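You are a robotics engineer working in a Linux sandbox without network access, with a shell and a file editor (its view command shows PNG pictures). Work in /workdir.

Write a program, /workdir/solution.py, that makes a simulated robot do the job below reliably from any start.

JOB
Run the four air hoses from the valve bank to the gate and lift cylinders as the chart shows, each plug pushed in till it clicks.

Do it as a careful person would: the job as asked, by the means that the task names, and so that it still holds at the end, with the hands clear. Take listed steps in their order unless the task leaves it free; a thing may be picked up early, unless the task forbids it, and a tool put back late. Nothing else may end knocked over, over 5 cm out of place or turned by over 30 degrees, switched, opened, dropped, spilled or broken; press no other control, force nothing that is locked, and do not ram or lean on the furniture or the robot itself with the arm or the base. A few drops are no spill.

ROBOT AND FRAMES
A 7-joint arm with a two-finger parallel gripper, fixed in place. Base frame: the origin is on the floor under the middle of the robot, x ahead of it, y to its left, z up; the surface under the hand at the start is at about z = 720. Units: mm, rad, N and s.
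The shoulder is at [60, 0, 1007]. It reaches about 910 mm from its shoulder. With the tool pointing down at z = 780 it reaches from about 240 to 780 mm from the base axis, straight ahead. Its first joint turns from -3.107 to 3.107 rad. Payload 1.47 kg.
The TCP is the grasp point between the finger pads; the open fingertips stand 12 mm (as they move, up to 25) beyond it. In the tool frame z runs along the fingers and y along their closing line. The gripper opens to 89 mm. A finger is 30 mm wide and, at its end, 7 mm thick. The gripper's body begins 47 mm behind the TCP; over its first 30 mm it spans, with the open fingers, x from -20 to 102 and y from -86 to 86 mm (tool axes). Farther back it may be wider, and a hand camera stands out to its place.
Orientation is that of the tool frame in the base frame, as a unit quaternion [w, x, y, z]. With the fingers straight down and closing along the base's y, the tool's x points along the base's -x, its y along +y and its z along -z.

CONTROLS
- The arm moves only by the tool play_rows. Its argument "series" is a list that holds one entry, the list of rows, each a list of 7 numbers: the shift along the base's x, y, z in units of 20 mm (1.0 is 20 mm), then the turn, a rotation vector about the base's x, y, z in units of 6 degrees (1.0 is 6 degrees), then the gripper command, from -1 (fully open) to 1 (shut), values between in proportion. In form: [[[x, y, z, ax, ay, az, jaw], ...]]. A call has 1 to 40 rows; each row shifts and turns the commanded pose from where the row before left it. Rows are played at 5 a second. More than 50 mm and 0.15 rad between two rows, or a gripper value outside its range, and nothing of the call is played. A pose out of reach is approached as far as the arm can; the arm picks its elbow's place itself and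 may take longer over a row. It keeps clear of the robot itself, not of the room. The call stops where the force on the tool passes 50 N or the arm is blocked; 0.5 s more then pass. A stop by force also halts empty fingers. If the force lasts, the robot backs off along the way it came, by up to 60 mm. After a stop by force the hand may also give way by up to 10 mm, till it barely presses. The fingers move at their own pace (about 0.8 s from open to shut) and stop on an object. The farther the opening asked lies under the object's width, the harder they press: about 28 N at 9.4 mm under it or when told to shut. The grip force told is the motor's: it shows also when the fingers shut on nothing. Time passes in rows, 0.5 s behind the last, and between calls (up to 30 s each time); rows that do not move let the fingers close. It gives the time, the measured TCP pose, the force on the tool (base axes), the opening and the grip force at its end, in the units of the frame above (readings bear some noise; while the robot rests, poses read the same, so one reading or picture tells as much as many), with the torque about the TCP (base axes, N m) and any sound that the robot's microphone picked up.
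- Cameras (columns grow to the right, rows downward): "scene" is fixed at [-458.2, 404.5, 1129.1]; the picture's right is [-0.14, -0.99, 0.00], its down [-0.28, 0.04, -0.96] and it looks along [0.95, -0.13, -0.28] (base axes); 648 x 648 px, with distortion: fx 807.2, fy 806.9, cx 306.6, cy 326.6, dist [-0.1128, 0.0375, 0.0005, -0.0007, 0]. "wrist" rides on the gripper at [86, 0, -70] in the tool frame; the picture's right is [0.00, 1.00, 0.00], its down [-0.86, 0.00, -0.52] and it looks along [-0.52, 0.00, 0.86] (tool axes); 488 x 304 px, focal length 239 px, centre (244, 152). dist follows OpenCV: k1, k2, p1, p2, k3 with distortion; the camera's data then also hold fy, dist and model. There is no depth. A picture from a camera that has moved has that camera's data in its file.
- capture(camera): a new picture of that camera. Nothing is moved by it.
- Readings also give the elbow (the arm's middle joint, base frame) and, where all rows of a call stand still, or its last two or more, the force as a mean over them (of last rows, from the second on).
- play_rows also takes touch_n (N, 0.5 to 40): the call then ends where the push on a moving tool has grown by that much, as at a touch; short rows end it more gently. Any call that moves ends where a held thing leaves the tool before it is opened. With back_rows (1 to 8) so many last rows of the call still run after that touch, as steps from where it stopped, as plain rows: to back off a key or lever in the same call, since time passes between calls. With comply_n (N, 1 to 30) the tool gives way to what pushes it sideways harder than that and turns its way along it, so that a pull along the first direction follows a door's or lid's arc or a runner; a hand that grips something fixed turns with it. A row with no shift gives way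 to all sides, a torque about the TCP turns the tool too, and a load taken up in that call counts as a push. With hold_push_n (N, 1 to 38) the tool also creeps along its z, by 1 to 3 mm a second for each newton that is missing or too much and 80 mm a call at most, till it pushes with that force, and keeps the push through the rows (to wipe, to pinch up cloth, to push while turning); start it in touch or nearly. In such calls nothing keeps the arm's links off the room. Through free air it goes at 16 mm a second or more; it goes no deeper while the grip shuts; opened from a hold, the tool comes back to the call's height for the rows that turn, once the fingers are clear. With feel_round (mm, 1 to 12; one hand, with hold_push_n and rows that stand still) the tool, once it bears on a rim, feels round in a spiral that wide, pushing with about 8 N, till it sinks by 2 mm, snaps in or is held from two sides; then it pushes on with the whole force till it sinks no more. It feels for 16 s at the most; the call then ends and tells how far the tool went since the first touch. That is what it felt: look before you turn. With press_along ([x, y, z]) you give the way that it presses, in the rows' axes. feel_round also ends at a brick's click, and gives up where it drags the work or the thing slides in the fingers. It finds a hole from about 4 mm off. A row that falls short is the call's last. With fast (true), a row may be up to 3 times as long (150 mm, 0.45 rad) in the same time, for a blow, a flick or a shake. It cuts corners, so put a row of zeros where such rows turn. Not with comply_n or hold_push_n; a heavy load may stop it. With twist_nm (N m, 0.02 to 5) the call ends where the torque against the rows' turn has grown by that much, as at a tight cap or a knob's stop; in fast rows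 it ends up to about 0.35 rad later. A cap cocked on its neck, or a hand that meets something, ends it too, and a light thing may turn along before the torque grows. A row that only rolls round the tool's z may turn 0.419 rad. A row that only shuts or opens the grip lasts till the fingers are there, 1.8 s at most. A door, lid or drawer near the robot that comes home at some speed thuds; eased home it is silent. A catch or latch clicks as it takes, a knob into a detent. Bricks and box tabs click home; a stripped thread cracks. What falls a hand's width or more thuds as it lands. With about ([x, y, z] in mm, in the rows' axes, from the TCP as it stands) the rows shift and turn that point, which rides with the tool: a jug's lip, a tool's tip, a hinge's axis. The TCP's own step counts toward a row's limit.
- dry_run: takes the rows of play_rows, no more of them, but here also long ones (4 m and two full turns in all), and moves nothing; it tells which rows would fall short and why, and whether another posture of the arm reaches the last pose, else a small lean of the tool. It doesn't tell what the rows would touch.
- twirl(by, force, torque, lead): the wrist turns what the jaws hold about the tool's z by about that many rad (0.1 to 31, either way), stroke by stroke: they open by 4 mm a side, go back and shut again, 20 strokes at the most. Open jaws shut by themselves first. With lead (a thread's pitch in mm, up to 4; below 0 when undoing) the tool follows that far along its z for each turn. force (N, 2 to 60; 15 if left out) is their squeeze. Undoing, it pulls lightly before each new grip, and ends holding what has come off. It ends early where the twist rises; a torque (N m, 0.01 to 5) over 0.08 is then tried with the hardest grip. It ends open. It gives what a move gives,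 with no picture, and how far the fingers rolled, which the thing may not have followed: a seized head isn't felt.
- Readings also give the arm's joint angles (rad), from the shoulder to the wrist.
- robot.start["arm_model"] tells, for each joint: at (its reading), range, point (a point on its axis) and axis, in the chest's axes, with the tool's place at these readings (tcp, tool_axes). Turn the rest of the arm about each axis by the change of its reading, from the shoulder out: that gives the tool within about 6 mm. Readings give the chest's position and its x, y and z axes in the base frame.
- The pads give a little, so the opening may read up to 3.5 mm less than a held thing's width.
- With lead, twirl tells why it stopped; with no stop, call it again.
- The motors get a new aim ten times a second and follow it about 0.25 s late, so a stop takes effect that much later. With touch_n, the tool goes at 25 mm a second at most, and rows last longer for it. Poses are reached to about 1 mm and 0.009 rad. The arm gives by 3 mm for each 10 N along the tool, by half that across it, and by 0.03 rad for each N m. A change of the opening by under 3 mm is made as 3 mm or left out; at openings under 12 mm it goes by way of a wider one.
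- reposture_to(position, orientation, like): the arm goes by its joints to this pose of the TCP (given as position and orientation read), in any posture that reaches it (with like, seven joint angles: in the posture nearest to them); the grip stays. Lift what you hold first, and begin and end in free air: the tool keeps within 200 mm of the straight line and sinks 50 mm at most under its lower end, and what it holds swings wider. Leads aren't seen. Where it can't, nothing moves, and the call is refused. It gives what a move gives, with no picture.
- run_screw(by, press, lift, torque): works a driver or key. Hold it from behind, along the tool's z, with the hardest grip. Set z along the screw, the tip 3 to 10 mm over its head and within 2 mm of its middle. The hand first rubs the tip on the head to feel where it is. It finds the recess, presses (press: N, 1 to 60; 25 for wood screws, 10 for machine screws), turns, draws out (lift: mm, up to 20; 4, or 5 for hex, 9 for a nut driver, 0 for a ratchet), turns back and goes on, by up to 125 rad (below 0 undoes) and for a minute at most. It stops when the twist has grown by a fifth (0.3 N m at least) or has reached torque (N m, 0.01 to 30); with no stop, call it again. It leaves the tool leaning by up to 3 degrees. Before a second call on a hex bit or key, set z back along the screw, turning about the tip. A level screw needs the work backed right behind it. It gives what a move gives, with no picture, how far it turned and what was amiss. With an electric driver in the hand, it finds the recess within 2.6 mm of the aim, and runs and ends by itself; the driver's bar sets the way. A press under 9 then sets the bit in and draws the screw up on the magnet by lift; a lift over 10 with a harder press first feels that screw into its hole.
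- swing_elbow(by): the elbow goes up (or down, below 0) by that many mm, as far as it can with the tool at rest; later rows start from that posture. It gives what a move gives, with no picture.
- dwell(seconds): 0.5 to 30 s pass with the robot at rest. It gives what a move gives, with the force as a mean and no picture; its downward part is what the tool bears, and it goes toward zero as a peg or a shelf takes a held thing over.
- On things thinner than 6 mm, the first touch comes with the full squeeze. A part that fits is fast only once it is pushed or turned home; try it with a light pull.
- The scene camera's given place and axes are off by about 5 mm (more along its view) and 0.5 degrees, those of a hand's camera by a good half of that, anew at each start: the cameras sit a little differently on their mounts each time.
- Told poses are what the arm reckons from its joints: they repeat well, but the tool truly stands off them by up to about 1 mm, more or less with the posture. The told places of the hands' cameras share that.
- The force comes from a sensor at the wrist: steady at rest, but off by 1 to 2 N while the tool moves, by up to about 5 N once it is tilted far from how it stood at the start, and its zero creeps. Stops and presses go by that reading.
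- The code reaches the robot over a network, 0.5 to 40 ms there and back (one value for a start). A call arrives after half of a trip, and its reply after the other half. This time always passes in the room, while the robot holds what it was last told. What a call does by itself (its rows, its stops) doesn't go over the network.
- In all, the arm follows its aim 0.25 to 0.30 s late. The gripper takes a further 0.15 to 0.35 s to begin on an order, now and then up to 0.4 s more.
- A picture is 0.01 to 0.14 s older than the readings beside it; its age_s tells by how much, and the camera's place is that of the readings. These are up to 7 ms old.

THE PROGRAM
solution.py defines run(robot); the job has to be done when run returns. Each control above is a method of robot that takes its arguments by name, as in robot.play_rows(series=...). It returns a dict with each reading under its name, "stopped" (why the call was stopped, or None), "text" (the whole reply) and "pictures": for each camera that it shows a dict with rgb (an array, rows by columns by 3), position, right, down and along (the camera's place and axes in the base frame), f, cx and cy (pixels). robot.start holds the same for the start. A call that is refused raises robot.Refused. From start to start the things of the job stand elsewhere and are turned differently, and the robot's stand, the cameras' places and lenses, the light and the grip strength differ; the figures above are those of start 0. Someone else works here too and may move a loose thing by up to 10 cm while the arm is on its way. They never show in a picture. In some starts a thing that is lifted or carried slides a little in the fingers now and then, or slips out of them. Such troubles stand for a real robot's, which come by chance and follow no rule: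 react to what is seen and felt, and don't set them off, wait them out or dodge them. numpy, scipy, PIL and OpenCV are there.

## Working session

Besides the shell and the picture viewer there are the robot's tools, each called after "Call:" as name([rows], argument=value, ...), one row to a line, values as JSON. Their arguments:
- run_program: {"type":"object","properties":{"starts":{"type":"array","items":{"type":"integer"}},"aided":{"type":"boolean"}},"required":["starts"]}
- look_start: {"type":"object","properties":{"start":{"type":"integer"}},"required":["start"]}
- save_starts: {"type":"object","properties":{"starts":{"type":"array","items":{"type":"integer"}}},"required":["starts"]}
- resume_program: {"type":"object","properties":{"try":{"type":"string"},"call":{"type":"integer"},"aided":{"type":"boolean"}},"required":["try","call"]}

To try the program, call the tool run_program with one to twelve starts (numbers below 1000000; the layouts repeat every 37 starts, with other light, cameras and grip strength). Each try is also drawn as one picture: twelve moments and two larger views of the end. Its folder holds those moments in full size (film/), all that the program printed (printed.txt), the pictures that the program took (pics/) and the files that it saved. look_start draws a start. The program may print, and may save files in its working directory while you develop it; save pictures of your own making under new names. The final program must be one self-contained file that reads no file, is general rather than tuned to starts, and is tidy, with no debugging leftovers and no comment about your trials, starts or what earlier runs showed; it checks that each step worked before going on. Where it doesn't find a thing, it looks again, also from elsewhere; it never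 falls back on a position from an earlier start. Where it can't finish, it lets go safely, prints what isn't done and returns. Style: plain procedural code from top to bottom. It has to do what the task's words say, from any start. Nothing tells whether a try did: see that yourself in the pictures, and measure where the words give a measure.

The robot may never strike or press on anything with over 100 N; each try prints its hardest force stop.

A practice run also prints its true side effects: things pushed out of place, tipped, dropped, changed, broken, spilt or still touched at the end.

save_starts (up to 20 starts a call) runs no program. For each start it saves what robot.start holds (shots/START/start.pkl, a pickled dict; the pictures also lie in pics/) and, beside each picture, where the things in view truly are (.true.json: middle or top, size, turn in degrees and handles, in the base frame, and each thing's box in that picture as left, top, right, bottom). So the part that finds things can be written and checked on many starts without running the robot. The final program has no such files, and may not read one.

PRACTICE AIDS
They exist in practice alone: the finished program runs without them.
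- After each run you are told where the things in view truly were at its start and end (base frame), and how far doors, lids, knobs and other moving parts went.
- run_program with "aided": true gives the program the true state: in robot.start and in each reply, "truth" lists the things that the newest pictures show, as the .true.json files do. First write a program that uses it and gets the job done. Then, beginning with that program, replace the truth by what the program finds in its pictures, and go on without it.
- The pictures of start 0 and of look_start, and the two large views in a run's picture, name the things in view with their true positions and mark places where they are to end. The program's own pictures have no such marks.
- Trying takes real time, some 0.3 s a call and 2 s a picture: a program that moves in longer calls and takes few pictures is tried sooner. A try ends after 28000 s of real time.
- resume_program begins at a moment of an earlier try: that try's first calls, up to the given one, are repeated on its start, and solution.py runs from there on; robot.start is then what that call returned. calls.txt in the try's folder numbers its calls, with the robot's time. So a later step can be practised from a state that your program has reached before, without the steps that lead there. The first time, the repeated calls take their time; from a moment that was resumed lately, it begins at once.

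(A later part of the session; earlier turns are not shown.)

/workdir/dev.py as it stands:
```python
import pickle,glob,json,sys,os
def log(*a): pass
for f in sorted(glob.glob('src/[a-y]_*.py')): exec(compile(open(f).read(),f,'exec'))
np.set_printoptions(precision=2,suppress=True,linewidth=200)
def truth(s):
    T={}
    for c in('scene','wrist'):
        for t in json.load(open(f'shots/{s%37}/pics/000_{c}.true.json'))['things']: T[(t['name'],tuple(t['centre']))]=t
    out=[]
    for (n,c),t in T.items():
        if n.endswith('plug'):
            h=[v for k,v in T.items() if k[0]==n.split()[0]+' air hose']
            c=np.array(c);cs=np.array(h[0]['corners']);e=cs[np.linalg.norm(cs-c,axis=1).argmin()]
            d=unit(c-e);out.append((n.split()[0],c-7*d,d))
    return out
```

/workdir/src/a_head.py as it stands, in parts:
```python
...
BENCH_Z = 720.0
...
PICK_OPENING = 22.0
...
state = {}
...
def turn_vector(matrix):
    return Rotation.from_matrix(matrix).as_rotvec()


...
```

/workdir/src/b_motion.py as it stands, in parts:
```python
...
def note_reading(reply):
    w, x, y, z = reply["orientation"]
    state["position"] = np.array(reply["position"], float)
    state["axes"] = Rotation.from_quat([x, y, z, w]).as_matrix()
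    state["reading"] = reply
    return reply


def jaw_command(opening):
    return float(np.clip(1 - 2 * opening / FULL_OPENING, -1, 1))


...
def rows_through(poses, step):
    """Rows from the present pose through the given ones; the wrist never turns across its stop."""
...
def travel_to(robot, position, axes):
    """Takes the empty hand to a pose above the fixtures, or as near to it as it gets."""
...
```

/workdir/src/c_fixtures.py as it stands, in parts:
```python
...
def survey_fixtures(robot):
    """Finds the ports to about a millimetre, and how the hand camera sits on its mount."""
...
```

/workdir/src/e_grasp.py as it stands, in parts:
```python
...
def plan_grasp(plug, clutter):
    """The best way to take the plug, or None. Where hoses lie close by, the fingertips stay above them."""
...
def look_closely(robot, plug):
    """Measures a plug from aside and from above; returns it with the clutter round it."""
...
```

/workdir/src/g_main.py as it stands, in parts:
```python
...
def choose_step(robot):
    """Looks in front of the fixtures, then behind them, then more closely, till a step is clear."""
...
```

View /workdir/runs/037_start157/film.png

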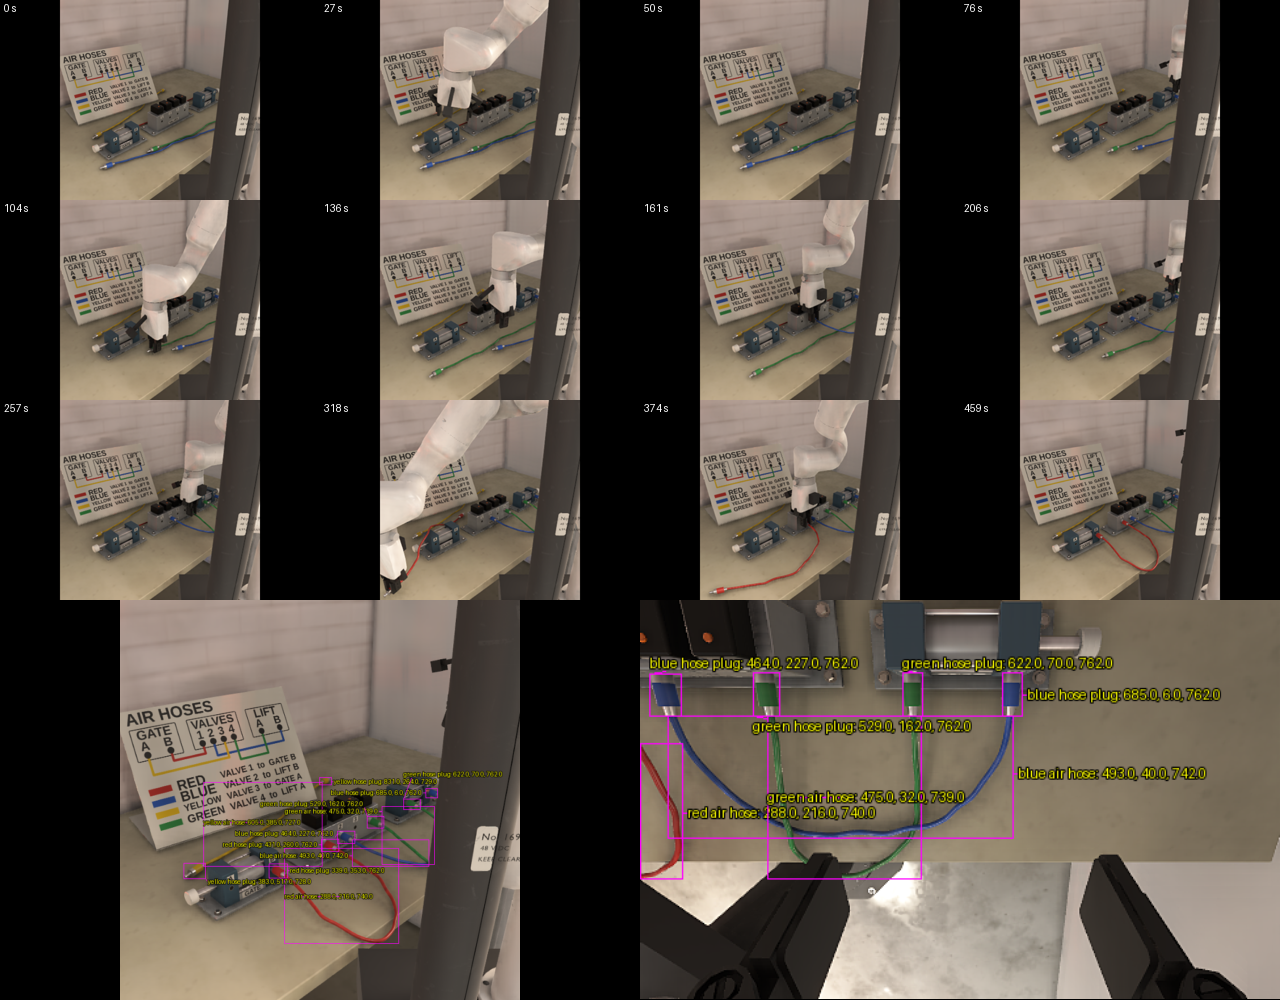

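Call:
run_program(starts=[213,221,185,187,189,191,193,195,196,197,198,199])

```text
start 213: the program ran to its end; ended at 1650 s after 1026 calls; force stops 0; side effects: none; picture: runs/038_start213/film.png
truly, at the start (base frame, mm): red air hose middle [311.0, 541.0, 724.0]; red hose plug middle [53.0, 536.0, 728.0], turned -125.0 degrees; red hose plug middle [569.0, 545.0, 728.0], turned -114.0 degrees; blue air hose middle [276.0, 343.0, 725.0]; blue hose plug middle [25.0, 292.0, 728.0], turned 96.0 degrees; blue hose plug middle [526.0, 404.0, 728.0], turned -79.0 degrees; yellow air hose middle [216.0, 585.0, 724.0]; yellow hose plug middle [-40.0, 553.0, 728.0], turned -100.0 degrees; yellow hose plug middle [472.0, 616.0, 728.0], turned -155.0 degrees; green air hose middle [228.0, 368.0, 724.0]; green hose plug middle [-30.0, 372.0, 728.0], turned 142.0 degrees; green hose plug middle [485.0, 351.0, 728.0], turned -102.0 degrees
truly, at the end (base frame, mm): red air hose middle [101.0, 307.0, 739.0]; red hose plug middle [40.0, 439.0, 762.0], turned 72.0 degrees; red hose plug middle [171.0, 439.0, 762.0], turned -177.0 degrees; blue air hose middle [371.0, 327.0, 744.0]; blue hose plug middle [217.0, 439.0, 762.0], turned 4.0 degrees; blue hose plug middle [530.0, 439.0, 762.0], turned -145.0 degrees; yellow air hose middle [102.0, 326.0, 747.0]; yellow hose plug middle [263.0, 439.0, 762.0], turned 179.0 degrees; yellow hose plug middle [-50.0, 439.0, 762.0], turned -180.0 degrees; green air hose middle [363.0, 308.0, 739.0]; green hose plug middle [309.0, 439.0, 762.0], turned -4.0 degrees; green hose plug middle [440.0, 439.0, 762.0], turned -6.0 degrees
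Looking again: something is in the way of the hand.
Looking again: something is in the way of the hand.
Looking again: something is in the way of the hand.
Looking again: something is in the way of the hand.
Looking again: something is in the way of the hand.
Looking again: something is in the way of the hand.
Looking again: something is in the way of the hand.
Looking again: something is in the way of the hand.
Looking again: something is in the way of the hand.
Looking again: the grip on the yellow hose is not clean.
Looking again: something is in the way of the hand.
Looking again: something is in the way of the hand.
All eight plugs are home.

start 221: the program ran to its end; ended at 562 s after 349 calls; force stops 0; side effects: none; picture: runs/038_start221/film.png
truly, at the start (base frame, mm): red air hose middle [557.0, -234.0, 724.0]; red hose plug middle [566.0, 24.0, 728.0], turned 142.0 degrees; blue air hose middle [386.0, -366.0, 724.0]; blue hose plug middle [391.0, -108.0, 728.0], turned 27.0 degrees; blue hose plug middle [380.0, -624.0, 728.0], turned 168.0 degrees; yellow air hose middle [627.0, -233.0, 724.0]; yellow hose plug middle [660.0, 23.0, 728.0], turned 155.0 degrees; yellow hose plug middle [593.0, -489.0, 728.0], turned 100.0 degrees; green air hose middle [370.0, -194.0, 724.0]; green hose plug middle [383.0, 64.0, 728.0], turned 90.0 degrees; green hose plug middle [357.0, -452.0, 728.0], turned 158.0 degrees
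truly, at the end (base frame, mm): red air hose middle [307.0, -151.0, 739.0]; red hose plug middle [439.0, -90.0, 762.0], turned 89.0 degrees; red hose plug middle [439.0, -221.0, 761.0], turned 94.0 degrees; blue air hose middle [327.0, -421.0, 744.0]; blue hose plug middle [439.0, -267.0, 762.0], turned -90.0 degrees; blue hose plug middle [439.0, -580.0, 762.0], turned -98.0 degrees; yellow air hose middle [327.0, -154.0, 748.0]; yellow hose plug middle [439.0, 0.0, 762.0], turned -10.0 degrees; yellow hose plug middle [439.0, -313.0, 762.0], turned 90.0 degrees; green air hose middle [308.0, -413.0, 739.0]; green hose plug middle [439.0, -359.0, 762.0], turned -99.0 degrees; green hose plug middle [439.0, -490.0, 762.0], turned -140.0 degrees
All eight plugs are home.

start 185: the program ran to its end; ended at 597 s after 374 calls; force stops 0; side effects: none; picture: runs/038_start185/film.png
truly, at the start (base frame, mm): red air hose middle [640.0, 273.0, 724.0]; red hose plug middle [438.0, 433.0, 728.0], turned -165.0 degrees; red hose plug middle [843.0, 113.0, 728.0], turned -154.0 degrees; blue air hose middle [360.0, 244.0, 727.0]; blue hose plug middle [209.0, 450.0, 728.0], turned 11.0 degrees; blue hose plug middle [527.0, 48.0, 728.0], turned -141.0 degrees; yellow air hose middle [647.0, 361.0, 724.0]; yellow hose plug middle [453.0, 531.0, 728.0], turned -148.0 degrees; yellow hose plug middle [841.0, 191.0, 728.0], turned 156.0 degrees; green air hose middle [409.0, 198.0, 725.0]; green hose plug middle [225.0, 377.0, 728.0], turned 47.0 degrees; green hose plug middle [602.0, 27.0, 728.0], turned -131.0 degrees
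truly, at the end (base frame, mm): red air hose middle [288.0, 217.0, 739.0]; red hose plug middle [339.0, 353.0, 762.0], turned 133.0 degrees; red hose plug middle [431.0, 260.0, 762.0], turned 137.0 degrees; blue air hose middle [493.0, 40.0, 744.0]; blue hose plug middle [464.0, 227.0, 762.0], turned -45.0 degrees; blue hose plug middle [685.0, 6.0, 762.0], turned -48.0 degrees; yellow air hose middle [305.0, 228.0, 748.0]; yellow hose plug middle [275.0, 416.0, 762.0], turned -108.0 degrees; yellow hose plug middle [496.0, 195.0, 762.0], turned 136.0 degrees; green air hose middle [474.0, 32.0, 739.0]; green hose plug middle [529.0, 163.0, 762.0], turned -48.0 degrees; green hose plug middle [622.0, 70.0, 762.0], turned -48.0 degrees
All eight plugs are home.

start 187: the program ran to its end; ended at 826 s after 503 calls; force stops 0; side effects: none; picture: runs/038_start187/film.png
truly, at the start (base frame, mm): red air hose middle [634.0, 260.0, 724.0]; red hose plug middle [445.0, 435.0, 728.0], turned 62.0 degrees; red hose plug middle [819.0, 83.0, 728.0], turned 93.0 degrees; blue air hose middle [388.0, 192.0, 724.0]; blue hose plug middle [197.0, 365.0, 728.0], turned 70.0 degrees; blue hose plug middle [579.0, 18.0, 728.0], turned -144.0 degrees; yellow air hose middle [610.0, 360.0, 725.0]; yellow hose plug middle [440.0, 542.0, 728.0], turned -120.0 degrees; yellow hose plug middle [691.0, 125.0, 728.0], turned -9.0 degrees; green air hose middle [509.0, 38.0, 724.0]; green hose plug middle [327.0, 221.0, 728.0], turned 141.0 degrees; green hose plug middle [690.0, -145.0, 728.0], turned -157.0 degrees
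truly, at the end (base frame, mm): red air hose middle [324.0, 181.0, 740.0]; red hose plug middle [374.0, 317.0, 762.0], turned 138.0 degrees; red hose plug middle [467.0, 225.0, 762.0], turned 135.0 degrees; blue air hose middle [529.0, 5.0, 739.0]; blue hose plug middle [499.0, 192.0, 762.0], turned -42.0 degrees; blue hose plug middle [720.0, -29.0, 762.0], turned -50.0 degrees; yellow air hose middle [341.0, 195.0, 740.0]; yellow hose plug middle [311.0, 381.0, 762.0], turned -43.0 degrees; yellow hose plug middle [532.0, 160.0, 762.0], turned -39.0 degrees; green air hose middle [515.0, -10.0, 740.0]; green hose plug middle [564.0, 127.0, 762.0], turned -48.0 degrees; green hose plug middle [657.0, 34.0, 762.0], turned -44.0 degrees
Looking again: something is in the way of the green plug.
Looking again: something is in the way of the blue plug.
Looking again: something is in the way of the yellow plug.
Looking again: the yellow plug did not click into valve 3.
All eight plugs are home.

start 189: the program ran to its end; ended at 619 s after 383 calls; force stops 0; side effects: none; picture: runs/038_start189/film.png
truly, at the start (base frame, mm): red air hose middle [670.0, 239.0, 724.0]; red hose plug middle [489.0, 423.0, 728.0], turned -172.0 degrees; red hose plug middle [851.0, 55.0, 728.0], turned -161.0 degrees; blue air hose middle [404.0, 229.0, 725.0]; blue hose plug middle [244.0, 432.0, 728.0], turned -140.0 degrees; blue hose plug middle [556.0, 20.0, 728.0], turned 35.0 degrees; yellow air hose middle [699.0, 342.0, 724.0]; yellow hose plug middle [515.0, 523.0, 728.0], turned -152.0 degrees; yellow hose plug middle [883.0, 161.0, 728.0], turned 153.0 degrees; green air hose middle [367.0, 219.0, 724.0]; green hose plug middle [169.0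, 380.0, 728.0], turned 52.0 degrees; green hose plug middle [589.0, 89.0, 728.0], turned -140.0 degrees
truly, at the end (base frame, mm): red air hose middle [324.0, 251.0, 739.0]; red hose plug middle [374.0, 388.0, 762.0], turned 134.0 degrees; red hose plug middle [467.0, 295.0, 762.0], turned 136.0 degrees; blue air hose middle [529.0, 75.0, 744.0]; blue hose plug middle [499.0, 263.0, 762.0], turned 141.0 degrees; blue hose plug middle [720.0, 42.0, 762.0], turned 135.0 degrees; yellow air hose middle [340.0, 263.0, 748.0]; yellow hose plug middle [310.0, 452.0, 762.0], turned -91.0 degrees; yellow hose plug middle [532.0, 230.0, 762.0], turned 136.0 degrees; green air hose middle [510.0, 67.0, 739.0]; green hose plug middle [564.0, 198.0, 762.0], turned -48.0 degrees; green hose plug middle [657.0, 105.0, 762.0], turned -48.0 degrees
All eight plugs are home.

start 191: the program ran to its end; ended at 622 s after 402 calls; force stops 0; side effects: none; picture: runs/038_start191/film.png
truly, at the start (base frame, mm): red air hose middle [520.0, -142.0, 724.0]; red hose plug middle [529.0, 116.0, 728.0], turned 141.0 degrees; red hose plug middle [511.0, -399.0, 728.0], turned 153.0 degrees; blue air hose middle [286.0, -210.0, 726.0]; blue hose plug middle [241.0, 42.0, 729.0], turned -150.0 degrees; blue hose plug middle [374.0, -451.0, 728.0], turned 22.0 degrees; yellow air hose middle [582.0, -182.0, 724.0]; yellow hose plug middle [570.0, 76.0, 728.0], turned 166.0 degrees; yellow hose plug middle [595.0, -440.0, 728.0], turned 110.0 degrees; green air hose middle [314.0, -304.0, 724.0]; green hose plug middle [350.0, -48.0, 728.0], turned 51.0 degrees; green hose plug middle [281.0, -560.0, 728.0], turned 164.0 degrees; hose chart middle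 [721.0, -191.0, 853.0], turned -91.0 degrees
truly, at the end (base frame, mm): red air hose middle [257.0, -101.0, 739.0]; red hose plug middle [389.0, -40.0, 762.0], turned 89.0 degrees; red hose plug middle [389.0, -171.0, 762.0], turned 91.0 degrees; blue air hose middle [279.0, -377.0, 747.0]; blue hose plug middle [389.0, -217.0, 762.0], turned 90.0 degrees; blue hose plug middle [389.0, -530.0, 762.0], turned 89.0 degrees; yellow air hose middle [276.0, -103.0, 749.0]; yellow hose plug middle [389.0, 50.0, 762.0], turned -94.0 degrees; yellow hose plug middle [389.0, -263.0, 762.0], turned -83.0 degrees; green air hose middle [257.0, -368.0, 740.0]; green hose plug middle [389.0, -309.0, 762.0], turned -90.0 degrees; green hose plug middle [389.0, -440.0, 762.0], turned -178.0 degrees
All eight plugs are home.

start 193: the program ran to its end; ended at 936 s after 556 calls; force stops 0; side effects: none; picture: runs/038_start193/film.png
truly, at the start (base frame, mm): red air hose middle [652.0, 204.0, 725.0]; red hose plug middle [472.0, 388.0, 729.0], turned -117.0 degrees; red hose plug middle [860.0, 55.0, 729.0], turned 37.0 degrees; blue air hose middle [500.0, 83.0, 725.0]; blue hose plug middle [355.0, 297.0, 729.0], turned -47.0 degrees; blue hose plug middle [650.0, -127.0, 729.0], turned -46.0 degrees; yellow air hose middle [695.0, 194.0, 727.0]; yellow hose plug middle [545.0, 404.0, 728.0], turned 30.0 degrees; yellow hose plug middle [861.0, -3.0, 728.0], turned -134.0 degrees; green air hose middle [427.0, 150.0, 726.0]; green hose plug middle [226.0, 292.0, 728.0], turned -138.0 degrees
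truly, at the end (base frame, mm): red air hose middle [332.0, 174.0, 744.0]; red hose plug middle [374.0, 317.0, 762.0], turned 135.0 degrees; red hose plug middle [467.0, 225.0, 762.0], turned 134.0 degrees; blue air hose middle [534.0, 0.0, 750.0]; blue hose plug middle [499.0, 192.0, 762.0], turned 137.0 degrees; blue hose plug middle [720.0, -29.0, 762.0], turned 128.0 degrees; yellow air hose middle [345.0, 189.0, 745.0]; yellow hose plug middle [311.0, 381.0, 762.0], turned -46.0 degrees; yellow hose plug middle [532.0, 160.0, 762.0], turned -45.0 degrees; green air hose middle [521.0, -16.0, 744.0]; green hose plug middle [564.0, 127.0, 762.0], turned 135.0 degrees; green hose plug middle [657.0, 34.0, 762.0], turned -34.0 degrees
Looking again: the blue plug did not click into valve 2.
Looking again: the green plug did not click into lift A.
Looking again: the hand fell 22 mm short (out of reach).
All eight plugs are home.

start 195: the program ran to its end; ended at 639 s after 393 calls; force stops 0; side effects: none; picture: runs/038_start195/film.png
truly, at the start (base frame, mm): red air hose middle [202.0, 552.0, 724.0]; red hose plug middle [-56.0, 546.0, 728.0], turned -125.0 degrees; red hose plug middle [459.0, 557.0, 728.0], turned -114.0 degrees; blue air hose middle [190.0, 367.0, 724.0]; blue hose plug middle [-64.0, 410.0, 728.0], turned 105.0 degrees; blue hose plug middle [440.0, 303.0, 728.0], turned -118.0 degrees; yellow air hose middle [197.0, 626.0, 724.0]; yellow hose plug middle [-62.0, 627.0, 728.0], turned -108.0 degrees; yellow hose plug middle [454.0, 624.0, 728.0], turned -163.0 degrees; green air hose middle [267.0, 350.0, 725.0]; green hose plug middle [20.0, 274.0, 728.0], turned 106.0 degrees; green hose plug middle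 [516.0, 413.0, 728.0], turned -81.0 degrees
truly, at the end (base frame, mm): red air hose middle [150.0, 307.0, 739.0]; red hose plug middle [90.0, 439.0, 762.0], turned 168.0 degrees; red hose plug middle [221.0, 439.0, 762.0], turned -178.0 degrees; blue air hose middle [420.0, 328.0, 739.0]; blue hose plug middle [267.0, 439.0, 762.0], turned -4.0 degrees; blue hose plug middle [580.0, 439.0, 762.0], turned -8.0 degrees; yellow air hose middle [154.0, 327.0, 748.0]; yellow hose plug middle [0.0, 439.0, 762.0], turned -175.0 degrees; yellow hose plug middle [313.0, 439.0, 762.0], turned -179.0 degrees; green air hose middle [432.0, 308.0, 744.0]; green hose plug middle [359.0, 439.0, 762.0], turned 180.0 degrees; green hose plug middle [490.0, 439.0, 762.0], turned 24.0 degrees
All eight plugs are home.

start 196: the program ran to its end; ended at 686 s after 430 calls; force stops 0; side effects: none; picture: runs/038_start196/film.png
truly, at the start (base frame, mm): red air hose middle [581.0, -222.0, 724.0]; red hose plug middle [585.0, 36.0, 728.0], turned 143.0 degrees; red hose plug middle [577.0, -480.0, 728.0], turned 154.0 degrees; blue air hose middle [316.0, -118.0, 724.0]; blue hose plug middle [347.0, 138.0, 728.0], turned 21.0 degrees; blue hose plug middle [285.0, -375.0, 728.0], turned 162.0 degrees; yellow air hose middle [550.0, -146.0, 724.0]; yellow hose plug middle [562.0, 112.0, 728.0], turned 160.0 degrees; yellow hose plug middle [538.0, -404.0, 728.0], turned 105.0 degrees; green air hose middle [380.0, -213.0, 724.0]; green hose plug middle [356.0, 44.0, 728.0], turned 98.0 degrees; green hose plug middle [404.0, -470.0, 728.0], turned 166.0 degrees
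truly, at the end (base frame, mm): red air hose middle [306.0, -53.0, 743.0]; red hose plug middle [439.0, 10.0, 762.0], turned -91.0 degrees; red hose plug middle [439.0, -121.0, 762.0], turned -90.0 degrees; blue air hose middle [327.0, -321.0, 743.0]; blue hose plug middle [439.0, -167.0, 762.0], turned -88.0 degrees; blue hose plug middle [439.0, -480.0, 762.0], turned 100.0 degrees; yellow air hose middle [328.0, -53.0, 741.0]; yellow hose plug middle [439.0, 100.0, 762.0], turned -87.0 degrees; yellow hose plug middle [439.0, -213.0, 762.0], turned -176.0 degrees; green air hose middle [308.0, -315.0, 739.0]; green hose plug middle [439.0, -259.0, 762.0], turned -90.0 degrees; green hose plug middle [439.0, -390.0, 762.0], turned -94.0 degrees
Looking again: the red plug did not click into valve 1.
All eight plugs are home.

start 197: the program ran to its end; ended at 691 s after 416 calls; force stops 0; side effects: none; picture: runs/038_start197/film.png
truly, at the start (base frame, mm): red air hose middle [571.0, 298.0, 724.0]; red hose plug middle [391.0, 483.0, 728.0], turned -172.0 degrees; red hose plug middle [750.0, 113.0, 728.0], turned -161.0 degrees; blue air hose middle [458.0, 19.0, 724.0]; blue hose plug middle [282.0, 208.0, 728.0], turned 70.0 degrees; blue hose plug middle [634.0, -169.0, 728.0], turned -148.0 degrees; yellow air hose middle [627.0, 382.0, 724.0]; yellow hose plug middle [456.0, 575.0, 728.0], turned -156.0 degrees; yellow hose plug middle [797.0, 188.0, 728.0], turned 149.0 degrees; green air hose middle [488.0, 61.0, 724.0]; green hose plug middle [313.0, 251.0, 728.0], turned 137.0 degrees; green hose plug middle [663.0, -129.0, 728.0], turned -157.0 degrees
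truly, at the end (base frame, mm): red air hose middle [288.0, 216.0, 739.0]; red hose plug middle [339.0, 353.0, 762.0], turned 133.0 degrees; red hose plug middle [431.0, 260.0, 762.0], turned 136.0 degrees; blue air hose middle [493.0, 38.0, 743.0]; blue hose plug middle [464.0, 227.0, 762.0], turned -45.0 degrees; blue hose plug middle [684.0, 6.0, 761.0], turned -53.0 degrees; yellow air hose middle [305.0, 228.0, 748.0]; yellow hose plug middle [275.0, 416.0, 762.0], turned -114.0 degrees; yellow hose plug middle [496.0, 195.0, 762.0], turned 137.0 degrees; green air hose middle [474.0, 32.0, 739.0]; green hose plug middle [529.0, 163.0, 762.0], turned -49.0 degrees; green hose plug middle [622.0, 70.0, 762.0], turned -47.0 degrees
All eight plugs are home.

start 198: the program ran to its end; ended at 622 s after 392 calls; force stops 0; side effects: none; picture: runs/038_start198/film.png
truly, at the start (base frame, mm): red air hose middle [273.0, 603.0, 724.0]; red hose plug middle [15.0, 604.0, 728.0], turned -127.0 degrees; red hose plug middle [531.0, 603.0, 728.0], turned -115.0 degrees; blue air hose middle [254.0, 328.0, 724.0]; blue hose plug middle [-4.0, 332.0, 728.0], turned 116.0 degrees; blue hose plug middle [512.0, 324.0, 728.0], turned -102.0 degrees; yellow air hose middle [316.0, 665.0, 724.0]; yellow hose plug middle [58.0, 659.0, 728.0], turned -106.0 degrees; yellow hose plug middle [574.0, 671.0, 728.0], turned -161.0 degrees; green air hose middle [170.0, 423.0, 724.0]; green hose plug middle [-87.0, 415.0, 728.0], turned -174.0 degrees; green hose plug middle [428.0, 431.0, 728.0], turned -108.0 degrees
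truly, at the end (base frame, mm): red air hose middle [100.0, 357.0, 739.0]; red hose plug middle [40.0, 489.0, 762.0], turned 180.0 degrees; red hose plug middle [171.0, 489.0, 762.0], turned -180.0 degrees; blue air hose middle [371.0, 377.0, 744.0]; blue hose plug middle [217.0, 489.0, 762.0], turned -1.0 degrees; blue hose plug middle [530.0, 489.0, 762.0], turned -177.0 degrees; yellow air hose middle [104.0, 377.0, 748.0]; yellow hose plug middle [-50.0, 489.0, 762.0], turned 180.0 degrees; yellow hose plug middle [263.0, 489.0, 762.0], turned -180.0 degrees; green air hose middle [364.0, 358.0, 739.0]; green hose plug middle [309.0, 489.0, 762.0], turned -2.0 degrees; green hose plug middle [440.0, 489.0, 762.0], turned -6.0 degrees
All eight plugs are home.

start 199: the program ran to its end; ended at 592 s after 363 calls; force stops 0; side effects: none; picture: runs/038_start199/film.png
truly, at the start (base frame, mm): red air hose middle [706.0, 155.0, 725.0]; red hose plug middle [543.0, 354.0, 729.0], turned 4.0 degrees; red hose plug middle [881.0, -34.0, 728.0], turned -139.0 degrees; blue air hose middle [538.0, 90.0, 724.0]; blue hose plug middle [350.0, 267.0, 728.0], turned 74.0 degrees; blue hose plug middle [726.0, -86.0, 728.0], turned -144.0 degrees; yellow air hose middle [653.0, 248.0, 724.0]; yellow hose plug middle [448.0, 403.0, 728.0], turned -159.0 degrees; yellow hose plug middle [859.0, 92.0, 728.0], turned 163.0 degrees; green air hose middle [532.0, 38.0, 724.0]; green hose plug middle [346.0, 217.0, 728.0], turned 140.0 degrees; green hose plug middle [718.0, -141.0, 728.0], turned -153.0 degrees
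truly, at the end (base frame, mm): red air hose middle [394.0, 111.0, 739.0]; red hose plug middle [445.0, 247.0, 762.0], turned 147.0 degrees; red hose plug middle [537.0, 154.0, 762.0], turned 138.0 degrees; blue air hose middle [601.0, -67.0, 744.0]; blue hose plug middle [570.0, 121.0, 762.0], turned 136.0 degrees; blue hose plug middle [791.0, -100.0, 762.0], turned 135.0 degrees; yellow air hose middle [411.0, 122.0, 748.0]; yellow hose plug middle [381.0, 310.0, 762.0], turned -50.0 degrees; yellow hose plug middle [602.0, 89.0, 762.0], turned 136.0 degrees; green air hose middle [583.0, -77.0, 739.0]; green hose plug middle [635.0, 56.0, 762.0], turned -49.0 degrees; green hose plug middle [727.0, -36.0, 762.0], turned -49.0 degrees
All eight plugs are home.
```

```bash
cd /workdir && python3 chartmove.py 038; head -c 1500 runs/038_start213/calls.txt; echo; grep -c . runs/038_start213/calls.txt; grep -n -i -E "stop|short|body|block" runs/038_start213/calls.txt | cut -c1-220 | head -70
```

```text
038_start185 262 shift mm: median 0.4  80% 0.8
038_start187 317 shift mm: median 0.3  80% 0.8
038_start189 265 shift mm: median 0.3  80% 0.7
038_start191 349 shift mm: median 0.3  80% 0.7
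038_start193 339 shift mm: median 0.3  80% 0.8
038_start195 369 shift mm: median 0.3  80% 0.7
038_start196 321 shift mm: median 0.2  80% 0.7
038_start197 321 shift mm: median 0.3  80% 0.8
038_start198 311 shift mm: median 0.3  80% 0.7
038_start199 172 shift mm: median 0.4  80% 0.9
038_start213 324 shift mm: median 0.3  80% 0.8
038_start221 307 shift mm: median 0.3  80% 0.7
1 3.8 s play_rows
2 3.9 s capture
3 6.6 s play_rows
4 6.7 s capture
5 10.2 s play_rows
6 10.2 s capture
7 14.2 s play_rows
8 14.2 s capture
9 16.2 s play_rows
10 16.2 s capture
11 24.8 s play_rows
12 26.1 s play_rows
13 27.7 s reposture_to
14 30.1 s play_rows
15 30.1 s capture
16 36.0 s play_rows
17 36.0 s capture
18 38.0 s play_rows
19 38.0 s capture
20 40.6 s play_rows
21 40.6 s capture
22 44.4 s play_rows
23 46.0 s reposture_to
24 47.8 s play_rows
25 47.8 s capture
26 49.4 s play_rows
27 49.5 s capture
28 51.5 s play_rows
29 55.1 s play_rows
30 55.8 s play_rows
31 56.6 s play_rows
32 56.6 s capture
33 59.1 s play_rows
34 61.1 s play_rows
35 62.8 s play_rows
36 64.2 s play_rows
37 66.3 s play_rows
38 67.9 s play_rows
39 69.0 s play_rows
40 70.2 s play_rows
41 72.5 s play_rows
42 75.7 s play_rows
43 75.7 s capture
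44 78.5 s play_rows
45 78.5 s capture
46 80.2 s play_rows
47 80.3 s capture
48 84.8 s play_rows
49 85.8 s reposture_to
50 87.3 s play_rows
51 87.4 s capture
52 89.1 s play_rows
53 89.1 s capture
54 91.1 s play_rows
55 94.7 s play_rows
56 95.4 s play_rows
57 95.5 s capture
58 98.0 s play_rows
59 99.7 s play_rows
60 101.6 s play_rows
61 103.6 s play_rows
62 105.8 s play_rows
63 107.3 s play_rows
64 108.5 s play_rows
65 110.1 s play_rows
66 112.0 s play_rows
67 115.2 s play_rows
68 116.6 s reposture_to
69 118.4 s play_rows
70 118.4 s capture
71 121.2 s play_rows
72 121.2 s capture
73 122.9 s play_rows
74 123.0 s capture
75 126.4 s play_rows
76 126.4 s capture
77 128.8
1026
```

View /workdir/runs/038_start213/film.png

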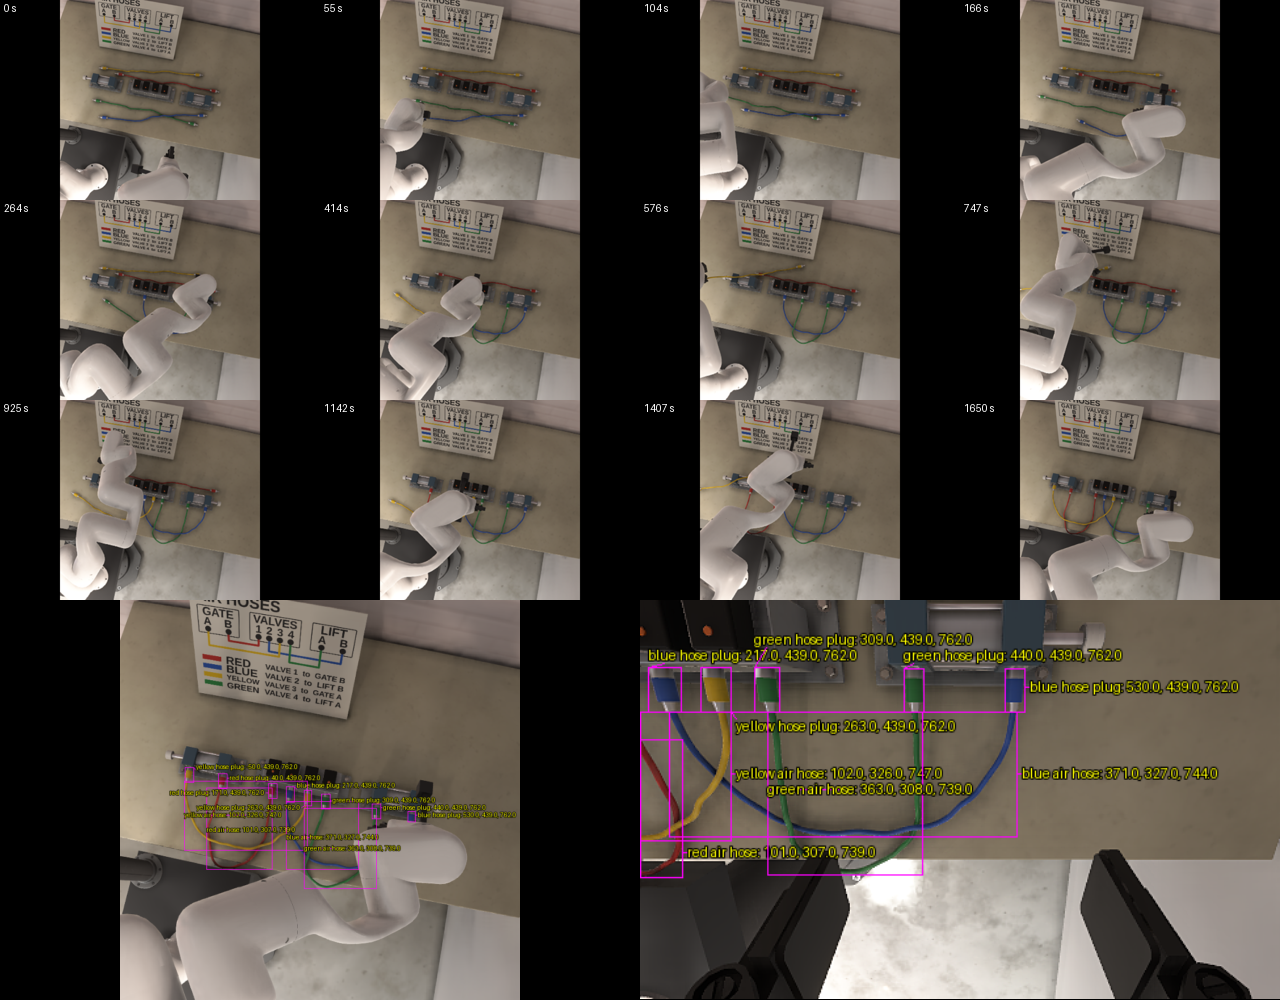

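```bash
cd /workdir && cat res.py; cat src/z_debug.py; cat build.sh final.sh; cat body.py; awk '{printf "%s:%s:%s ", $1,$2,substr($4,1,3)} NR%14==0{print ""}' runs/038_start213/calls.txt | sed -n 19,42p
```

```text
# res.py run call bodyfile : solution.py that restores the state saved at that capture call and runs body(robot)
import sys,pickle,glob,base64
run,call,body=sys.argv[1],int(sys.argv[2]),sys.argv[3]
f=[f for f in sorted(glob.glob(f'{run}/state*.pkl')) if int(f[-7:-4])<=call][-1]
st=pickle.load(open(f,'rb'));st['calls']=call
src=''.join(open(g).read() for g in sorted(glob.glob('src/[a-y]_*.py')))
src+=f'''

def run(robot):
    import base64,pickle
    state.clear();state.update(pickle.loads(base64.b64decode({base64.b64encode(pickle.dumps(st))!r})))
    state.setdefault("hoses",{{c:np.zeros((0,3)) for c in CHART}})
    note_reading(robot.dwell(seconds=.5))
'''+''.join('    '+l for l in open(body))+open('src/z_debug.py').read()
open('solution.py','w').write(src);compile(src,'s','exec');print(f)


# DEBUG-BEGIN
import pickle
np.set_printoptions(precision=1, suppress=True, linewidth=250)
def log(*a): print(*a, file=open('log.txt', 'a'))
_last = {}
STRESS = False
def truth_in_hand():
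    out = []
    for t in _last.get('truth') or []:
        if t['name'] == state['held'] + ' hose plug':
            p = (np.array(t['centre']) - state['position']) @ state['axes']
            if np.linalg.norm(p) < 60: out.append(((p - [7, 0, 0]).round(1).tolist(), t.get('tilt')))
    return out
_run = run
def run(robot):
    _rng = np.random.default_rng(int(sum(p['rgb'].sum() for p in robot.start['pictures'].values())))
    class Spy:
        Refused = robot.Refused
        start = robot.start
        def __getattr__(self, name):
            def call(**k):
                if STRESS and name == 'play_rows' and state.get('held') and len(k) == 1 and len(k['series'][0]) >= 10 and state['jaw'] == 1:
                    if _rng.random() < 0.16 and _last.get('drops', 0) < 3:
                        _last['drops'] = _last.get('drops', 0) + 1
                        i = _rng.integers(0, len(k['series'][0]) - 6)
                        k['series'] = [[[*row[:6], jaw_command(26) if i <= j < i + 3 else row[6]] for j, row in enumerate(k['series'][0])]]
                        log('   heard DROP', i, len(k['series'][0]), state['calls'])
                    elif _rng.random() < 0.2:
                        e = _rng.uniform(-1, 1, 3) * [6, 0, 3]; state['grip'] = state['grip'] + e
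                        log('   heard SLIDE', e, state['calls'])
                r = getattr(robot, name)(**k)
                if r.get('stopped') and 'as much as was asked' not in r['stopped'] and 'feel_round' not in k: log('   stop', r['stopped'][:90], state.get('calls', 0) + 1)
                state['calls'] = state.get('calls', 0) + 1
                if 'truth' in r: _last['truth'] = r['truth']
                if r.get('heard'): log('   heard', r['heard'], state['calls'])
                if name == 'capture':
                    pickle.dump({k: v for k, v in state.items() if k not in ('reading', 'hoses')}, open(f"state{state['calls']:03d}.pkl", 'wb'))
                return r
            return call
    _run(Spy())
# DEBUG-END
#!/bin/bash
cd /workdir && cat src/[a-y]_*.py src/z_debug.py > solution.py && python3 -m pyflakes solution.py 2>/dev/null; python3 -c "compile(open('solution.py').read(),'s','exec')"
#!/bin/bash
cd /workdir && cat src/[a-y]_*.py | grep -v '# DEBUG$' | python3 -c "
import sys,re
s=sys.stdin.read();s=re.sub(r'\n{4,}','\n\n\n',s).rstrip('\n')+'\n'
s=re.sub(r'(?<!\n\n)\n(?=# ------)','\n\n\n',s);s=re.sub(r'\n{4,}','\n\n\n',s)
open('solution.py','w').write(s);compile(s,'s','exec')"
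python3 -m pyflakes solution.py 2>&1 | grep -v "No module"; awk 'length>120{print FILENAME": "FNR": "length}' solution.py; grep -n "log(\|DEBUG\|open(" solution.py; wc solution.py
state.update(clicked=set(state["done"]), unchecked=["valve 3"], jaw=-1.0, held=None)
connect_hoses(robot)
print(sorted(state["done"]))
253:398.8:pla 254:399.6:pla 255:399.6:cap 256:402.1:pla 257:403.8:pla 258:405.6:pla 259:414.1:pla 260:415.1:pla 261:416.1:pla 262:416.8:pla 263:417.6:pla 264:418.3:pla 265:420.3:pla 266:427.1:pla 
267:433.4:pla 268:434.9:pla 269:436.1:pla 270:437.0:pla 271:439.0:pla 272:440.4:pla 273:440.4:cap 274:442.5:pla 275:442.5:cap 276:444.3:pla 277:444.3:cap 278:447.0:pla 279:448.0:rep 280:450.4:pla 
281:450.4:cap 282:453.7:pla 283:453.7:cap 284:456.1:pla 285:456.1:cap 286:458.4:pla 287:459.3:pla 288:460.1:pla 289:460.8:pla 290:461.6:pla 291:462.6:pla 292:464.8:pla 293:467.1:pla 294:467.2:cap 
295:469.1:pla 296:469.1:cap 297:470.9:pla 298:470.9:cap 299:475.3:pla 300:476.5:rep 301:478.4:pla 302:478.4:cap 303:480.8:pla 304:480.8:cap 305:483.4:pla 306:485.5:pla 307:486.2:pla 308:487.0:pla 
309:487.8:pla 310:488.5:pla 311:490.5:pla 312:492.8:pla 313:494.8:rep 314:496.5:pla 315:496.6:cap 316:498.5:pla 317:498.5:cap 318:500.4:pla 319:500.4:cap 320:502.7:pla 321:502.8:cap 322:504.5:pla 
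323:504.6:cap 324:506.2:pla 325:507.3:rep 326:508.6:pla 327:508.7:cap 328:512.8:pla 329:512.8:cap 330:514.5:pla 331:514.5:cap 332:516.5:pla 333:517.5:pla 334:518.2:pla 335:519.0:pla 336:519.7:pla 
337:520.5:pla 338:522.6:pla 339:525.0:pla 340:525.0:cap 341:527.0:pla 342:527.0:cap 343:528.8:pla 344:528.8:cap 345:531.7:pla 346:531.7:cap 347:534.2:pla 348:534.3:cap 349:536.0:pla 350:537.4:rep 
351:538.7:pla 352:538.7:cap 353:542.4:pla 354:542.5:cap 355:544.2:pla 356:546.4:pla 357:547.1:pla 358:549.5:pla 359:551.2:pla 360:553.6:pla 361:555.0:pla 362:561.7:pla 363:567.7:pla 364:575.5:pla 
365:578.3:pla 366:580.5:pla 367:582.0:pla 368:583.3:pla 369:584.5:pla 370:586.6:pla 371:590.4:pla 372:590.4:cap 373:592.8:pla 374:595.2:rep 375:596.7:pla 376:596.7:cap 377:599.3:pla 378:599.3:cap 
379:602.2:pla 380:602.2:cap 381:604.1:pla 382:604.1:cap 383:606.5:pla 384:607.8:rep 385:609.3:pla 386:609.3:cap 387:612.6:pla 388:612.6:cap 389:614.3:pla 390:614.3:cap 391:616.7:pla 392:620.2:pla 
393:621.0:pla 394:621.7:pla 395:621.7:cap 396:624.3:pla 397:626.0:pla 398:627.8:pla 399:636.3:pla 400:637.3:pla 401:638.2:pla 402:639.0:pla 403:639.7:pla 404:641.7:pla 405:644.8:pla 406:651.2:pla 
407:652.7:pla 408:653.9:pla 409:655.0:pla 410:656.9:pla 411:658.3:pla 412:658.3:cap 413:660.3:pla 414:660.4:cap 415:662.3:pla 416:662.3:cap 417:664.2:pla 418:665.1:rep 419:666.9:pla 420:666.9:cap 
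421:668.9:pla 422:668.9:cap 423:670.9:pla 424:670.9:cap 425:672.7:pla 426:672.7:cap 427:675.9:pla 428:675.9:cap 429:677.7:pla 430:679.9:pla 431:680.6:pla 432:683.0:pla 433:684.7:pla 434:687.1:pla 
435:688.2:pla 436:695.4:pla 437:701.4:pla 438:709.2:pla 439:712.1:pla 440:714.2:pla 441:715.8:pla 442:716.9:pla 443:718.1:pla 444:720.2:pla 445:723.9:pla 446:723.9:cap 447:726.2:pla 448:729.0:rep 
449:731.2:pla 450:731.2:cap 451:733.0:pla 452:733.0:cap 453:735.1:pla 454:735.2:cap 455:736.9:pla 456:736.9:cap 457:738.5:pla 458:739.7:rep 459:741.0:pla 460:741.1:cap 461:745.1:pla 462:745.1:cap 
463:747.5:pla 464:747.5:cap 465:749.9:pla 466:753.4:pla 467:754.2:pla 468:754.9:pla 469:755.7:pla 470:755.7:cap 471:758.5:pla 472:760.5:pla 473:762.4:pla 474:770.9:pla 475:772.3:pla 476:773.2:pla 
477:774.0:pla 478:775.3:pla 479:783.4:pla 480:785.0:pla 481:786.1:pla 482:787.1:pla 483:789.2:pla 484:791.4:pla 485:791.4:cap 486:793.5:pla 487:793.5:cap 488:795.2:pla 489:795.2:cap 490:798.0:pla 
491:799.0:rep 492:801.3:pla 493:801.3:cap 494:804.9:pla 495:805.0:cap 496:806.6:pla 497:806.7:cap 498:810.4:pla 499:811.1:pla 500:811.9:pla 501:812.6:pla 502:813.4:pla 503:814.1:pla 504:816.1:pla 
505:818.6:pla 506:821.0:rep 507:822.7:pla 508:822.7:cap 509:824.7:pla 510:824.7:cap 511:826.5:pla 512:826.5:cap 513:829.4:pla 514:829.4:cap 515:832.0:pla 516:832.0:cap 517:833.7:pla 518:834.9:rep 
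519:836.4:pla 520:836.5:cap 521:840.9:pla 522:840.9:cap 523:843.8:pla 524:843.8:cap 525:847.4:pla 526:848.1:pla 527:848.9:pla 528:849.6:pla 529:850.4:pla 530:852.5:pla 531:855.3:pla 532:857.6:rep 
533:859.3:pla 534:859.4:cap 535:861.3:pla 536:861.3:cap 537:863.1:pla 538:863.1:cap 539:866.0:pla 540:866.0:cap 541:867.7:pla 542:867.8:cap 543:869.4:pla 544:871.3:rep 545:872.6:pla 546:872.6:cap 
547:876.9:pla 548:876.9:cap 549:878.8:pla 550:878.9:cap 551:882.4:pla 552:883.2:pla 553:883.9:pla 554:884.7:pla 555:885.4:pla 556:886.2:pla 557:888.1:pla 558:890.9:pla 559:893.2:rep 560:895.6:pla 
561:895.6:cap 562:897.6:pla 563:897.6:cap 564:900.1:pla 565:900.1:cap 566:902.4:pla 567:902.4:cap 568:904.3:pla 569:904.3:cap 570:905.9:pla 571:907.0:rep 572:909.1:pla 573:909.1:cap 574:913.7:pla 
575:913.7:cap 576:915.3:pla 577:915.3:cap 578:917.3:pla 579:921.5:pla 580:922.2:pla 581:922.2:cap 582:924.8:pla 583:926.8:pla 584:928.5:pla 585:934.7:pla 586:936.9:pla 587:939.0:pla 588:940.6:pla 
```

```bash
cd /workdir && grep -n "^[a-z]*.*def hover\|def posture_suits\|def travel_to\|def reset_posture" src/*.py; cat > solution.py <<'E'
import numpy as np
from scipy.spatial.transform import Rotation
def run(robot):
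    s=robot.start
    print(s['text'][:900])
    w,x,y,z=s['orientation'];A=Rotation.from_quat([x,y,z,w]).as_matrix()
    print(A.round(2))
    row=[*(A[:,2]*5/20),0,0,0,0.5]
    print(robot.dry_run(series=[[[float(v) for v in row]]*20])['text'])
    r=robot.play_rows(series=[[[float(v) for v in row]]*12],touch_n=5)
    print(r['text'][:900])
E
```

```text
src/b_motion.py:128:def posture_suits(position):
src/b_motion.py:135:def reset_posture(robot, position, axes):
src/b_motion.py:153:def travel_to(robot, position, axes):
src/e_grasp.py:88:def hover(robot, position, axes):
```

Call:
resume_program(try="038_start213", call=286)

```text
start 213: the program ran to its end; ended at 461 s after 2 calls; force stops 0; side effects: none; picture: runs/039_start213/film.png
truly, at the start (base frame, mm): red air hose middle [311.0, 541.0, 724.0]; red hose plug middle [53.0, 536.0, 728.0], turned -125.0 degrees; red hose plug middle [569.0, 545.0, 728.0], turned -114.0 degrees; blue air hose middle [276.0, 343.0, 725.0]; blue hose plug middle [25.0, 292.0, 728.0], turned 96.0 degrees; blue hose plug middle [526.0, 404.0, 728.0], turned -79.0 degrees; yellow air hose middle [216.0, 585.0, 724.0]; yellow hose plug middle [-40.0, 553.0, 728.0], turned -100.0 degrees; yellow hose plug middle [472.0, 616.0, 728.0], turned -155.0 degrees; green air hose middle [228.0, 368.0, 724.0]; green hose plug middle [-30.0, 372.0, 728.0], turned 142.0 degrees; green hose plug middle [485.0, 351.0, 728.0], turned -102.0 degrees
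truly, at the end (base frame, mm): red air hose middle [311.0, 541.0, 724.0]; red hose plug middle [53.0, 536.0, 728.0], turned -125.0 degrees; red hose plug middle [569.0, 545.0, 728.0], turned -114.0 degrees; blue air hose middle [371.0, 327.0, 743.0]; blue hose plug middle [217.0, 439.0, 762.0], turned 0.0 degrees; blue hose plug middle [530.0, 439.0, 762.0], turned -166.0 degrees; yellow air hose middle [94.0, 327.0, 734.0]; yellow hose plug middle [-140.0, 380.0, 728.0], turned 64.0 degrees; yellow hose plug middle [263.0, 439.0, 762.0], turned -4.0 degrees; green air hose middle [363.0, 308.0, 739.0]; green hose plug middle [309.0, 439.0, 762.0], turned -5.0 degrees; green hose plug middle [440.0, 439.0, 762.0], turned -5.0 degrees
time: 458.4
position: [-116.0, 368.5, 847.0]
orientation: [-0.038, 0.219, 0.975, 0.008]
wrist_force: [-0.5, 0.7, 0.3]
moment: [-0.08, -0.07, -0.01]
width: 22.0
grip_force: 0.0
joint angles: [1.552, -0.051, 0.45, 2.491, 0.122, 0.641, -0.794]
elbow: [38.0, 32.9, 1301.8]
out of reach, approached as far as the arm can: row 3 (row 3: the arm would meet the robot's body; short by 17.0 mm and 0.087 rad)
joints allow a turn about the tool's z of: [0.349, -2.269]
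chest position: [-0.1, -0.0, 1007.1]
chest axes: [[1.0, 0.0, 0.0], [0.0, 1.0, 0.0], [0.0, 0.0, 1.0]]
[[-0.9   0.43 -0.07]
 [ 0.43  0.9   0.03]
 [ 0.08 -0.   -1.  ]]
every row is in reach
time: 461.4
position: [-121.4, 370.5, 787.3]
orientation: [-0.038, 0.22, 0.975, 0.008]
wrist_force: [-0.4, 0.7, 0.3]
moment: [-0.07, -0.06, -0.01]
width: 22.0
grip_force: 0.0
joint angles: [1.555, 0.138, 0.445, 2.512, -0.017, 0.447, -0.689]
elbow: [39.1, 87.1, 1291.1]
joints allow a turn about the tool's z of: [1.222, -3.142]
chest position: [-0.1, -0.0, 1007.1]
chest axes: [[1.0, 0.0, 0.0], [0.0, 1.0, 0.0], [0.0, 0.0, 1.0]]
```

```bash
cd /workdir && cat > body.py <<'E'
state.clear()
state.update(jaw=-1.0, mount=np.zeros(6), held=None, tries={}, misses=[])
state.update(clicked=set(), unchecked=[], done=set(), caught=set())
note_reading(robot.start)
print(state["reading"]["joint angles"])
survey_fixtures(robot)
state["done"]={"valve 2","lift B","valve 4","lift A","valve 3"}; state["clicked"]=set(state["done"])
colour, step, plug = choose_step(robot)
print(colour, step.__name__, plug)
plug, clutter = look_closely(robot, plug)
grasp = plan_grasp(plug, clutter)
position, axes = grasp["position"], grasp["axes"]
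print(plug, position, axes.round(2).tolist(), state["reading"]["joint angles"])
state["jaw"] = jaw_command(PICK_OPENING)
rise = max(BENCH_Z + 125.0 - position[2], 60.0)
travel_to(robot, position - rise * axes[:, 2], axes)
print(state["reading"]["text"][:700])
print(state["position"]-(position - rise * axes[:, 2]), turn_vector(state["axes"]@axes.T).round(3).tolist())
print("direct", robot.dry_run(series=[rows_through([(position - 26 * axes[:, 2], axes)], 5.0)])["text"])
print("late", robot.dry_run(series=[rows_through([(position - 26 * axes[:, 2], state["axes"]), (position - 26 * axes[:, 2], axes), (position, axes)], 5.0)])["text"])
E
cat src/[a-y]_*.py | grep -v '# DEBUG$' > solution.py; (echo; echo "def run(robot):"; echo "    np.set_printoptions(precision=2, suppress=True)"; sed 's/^/    /' body.py) >> solution.py
```

```text
(no output)
```

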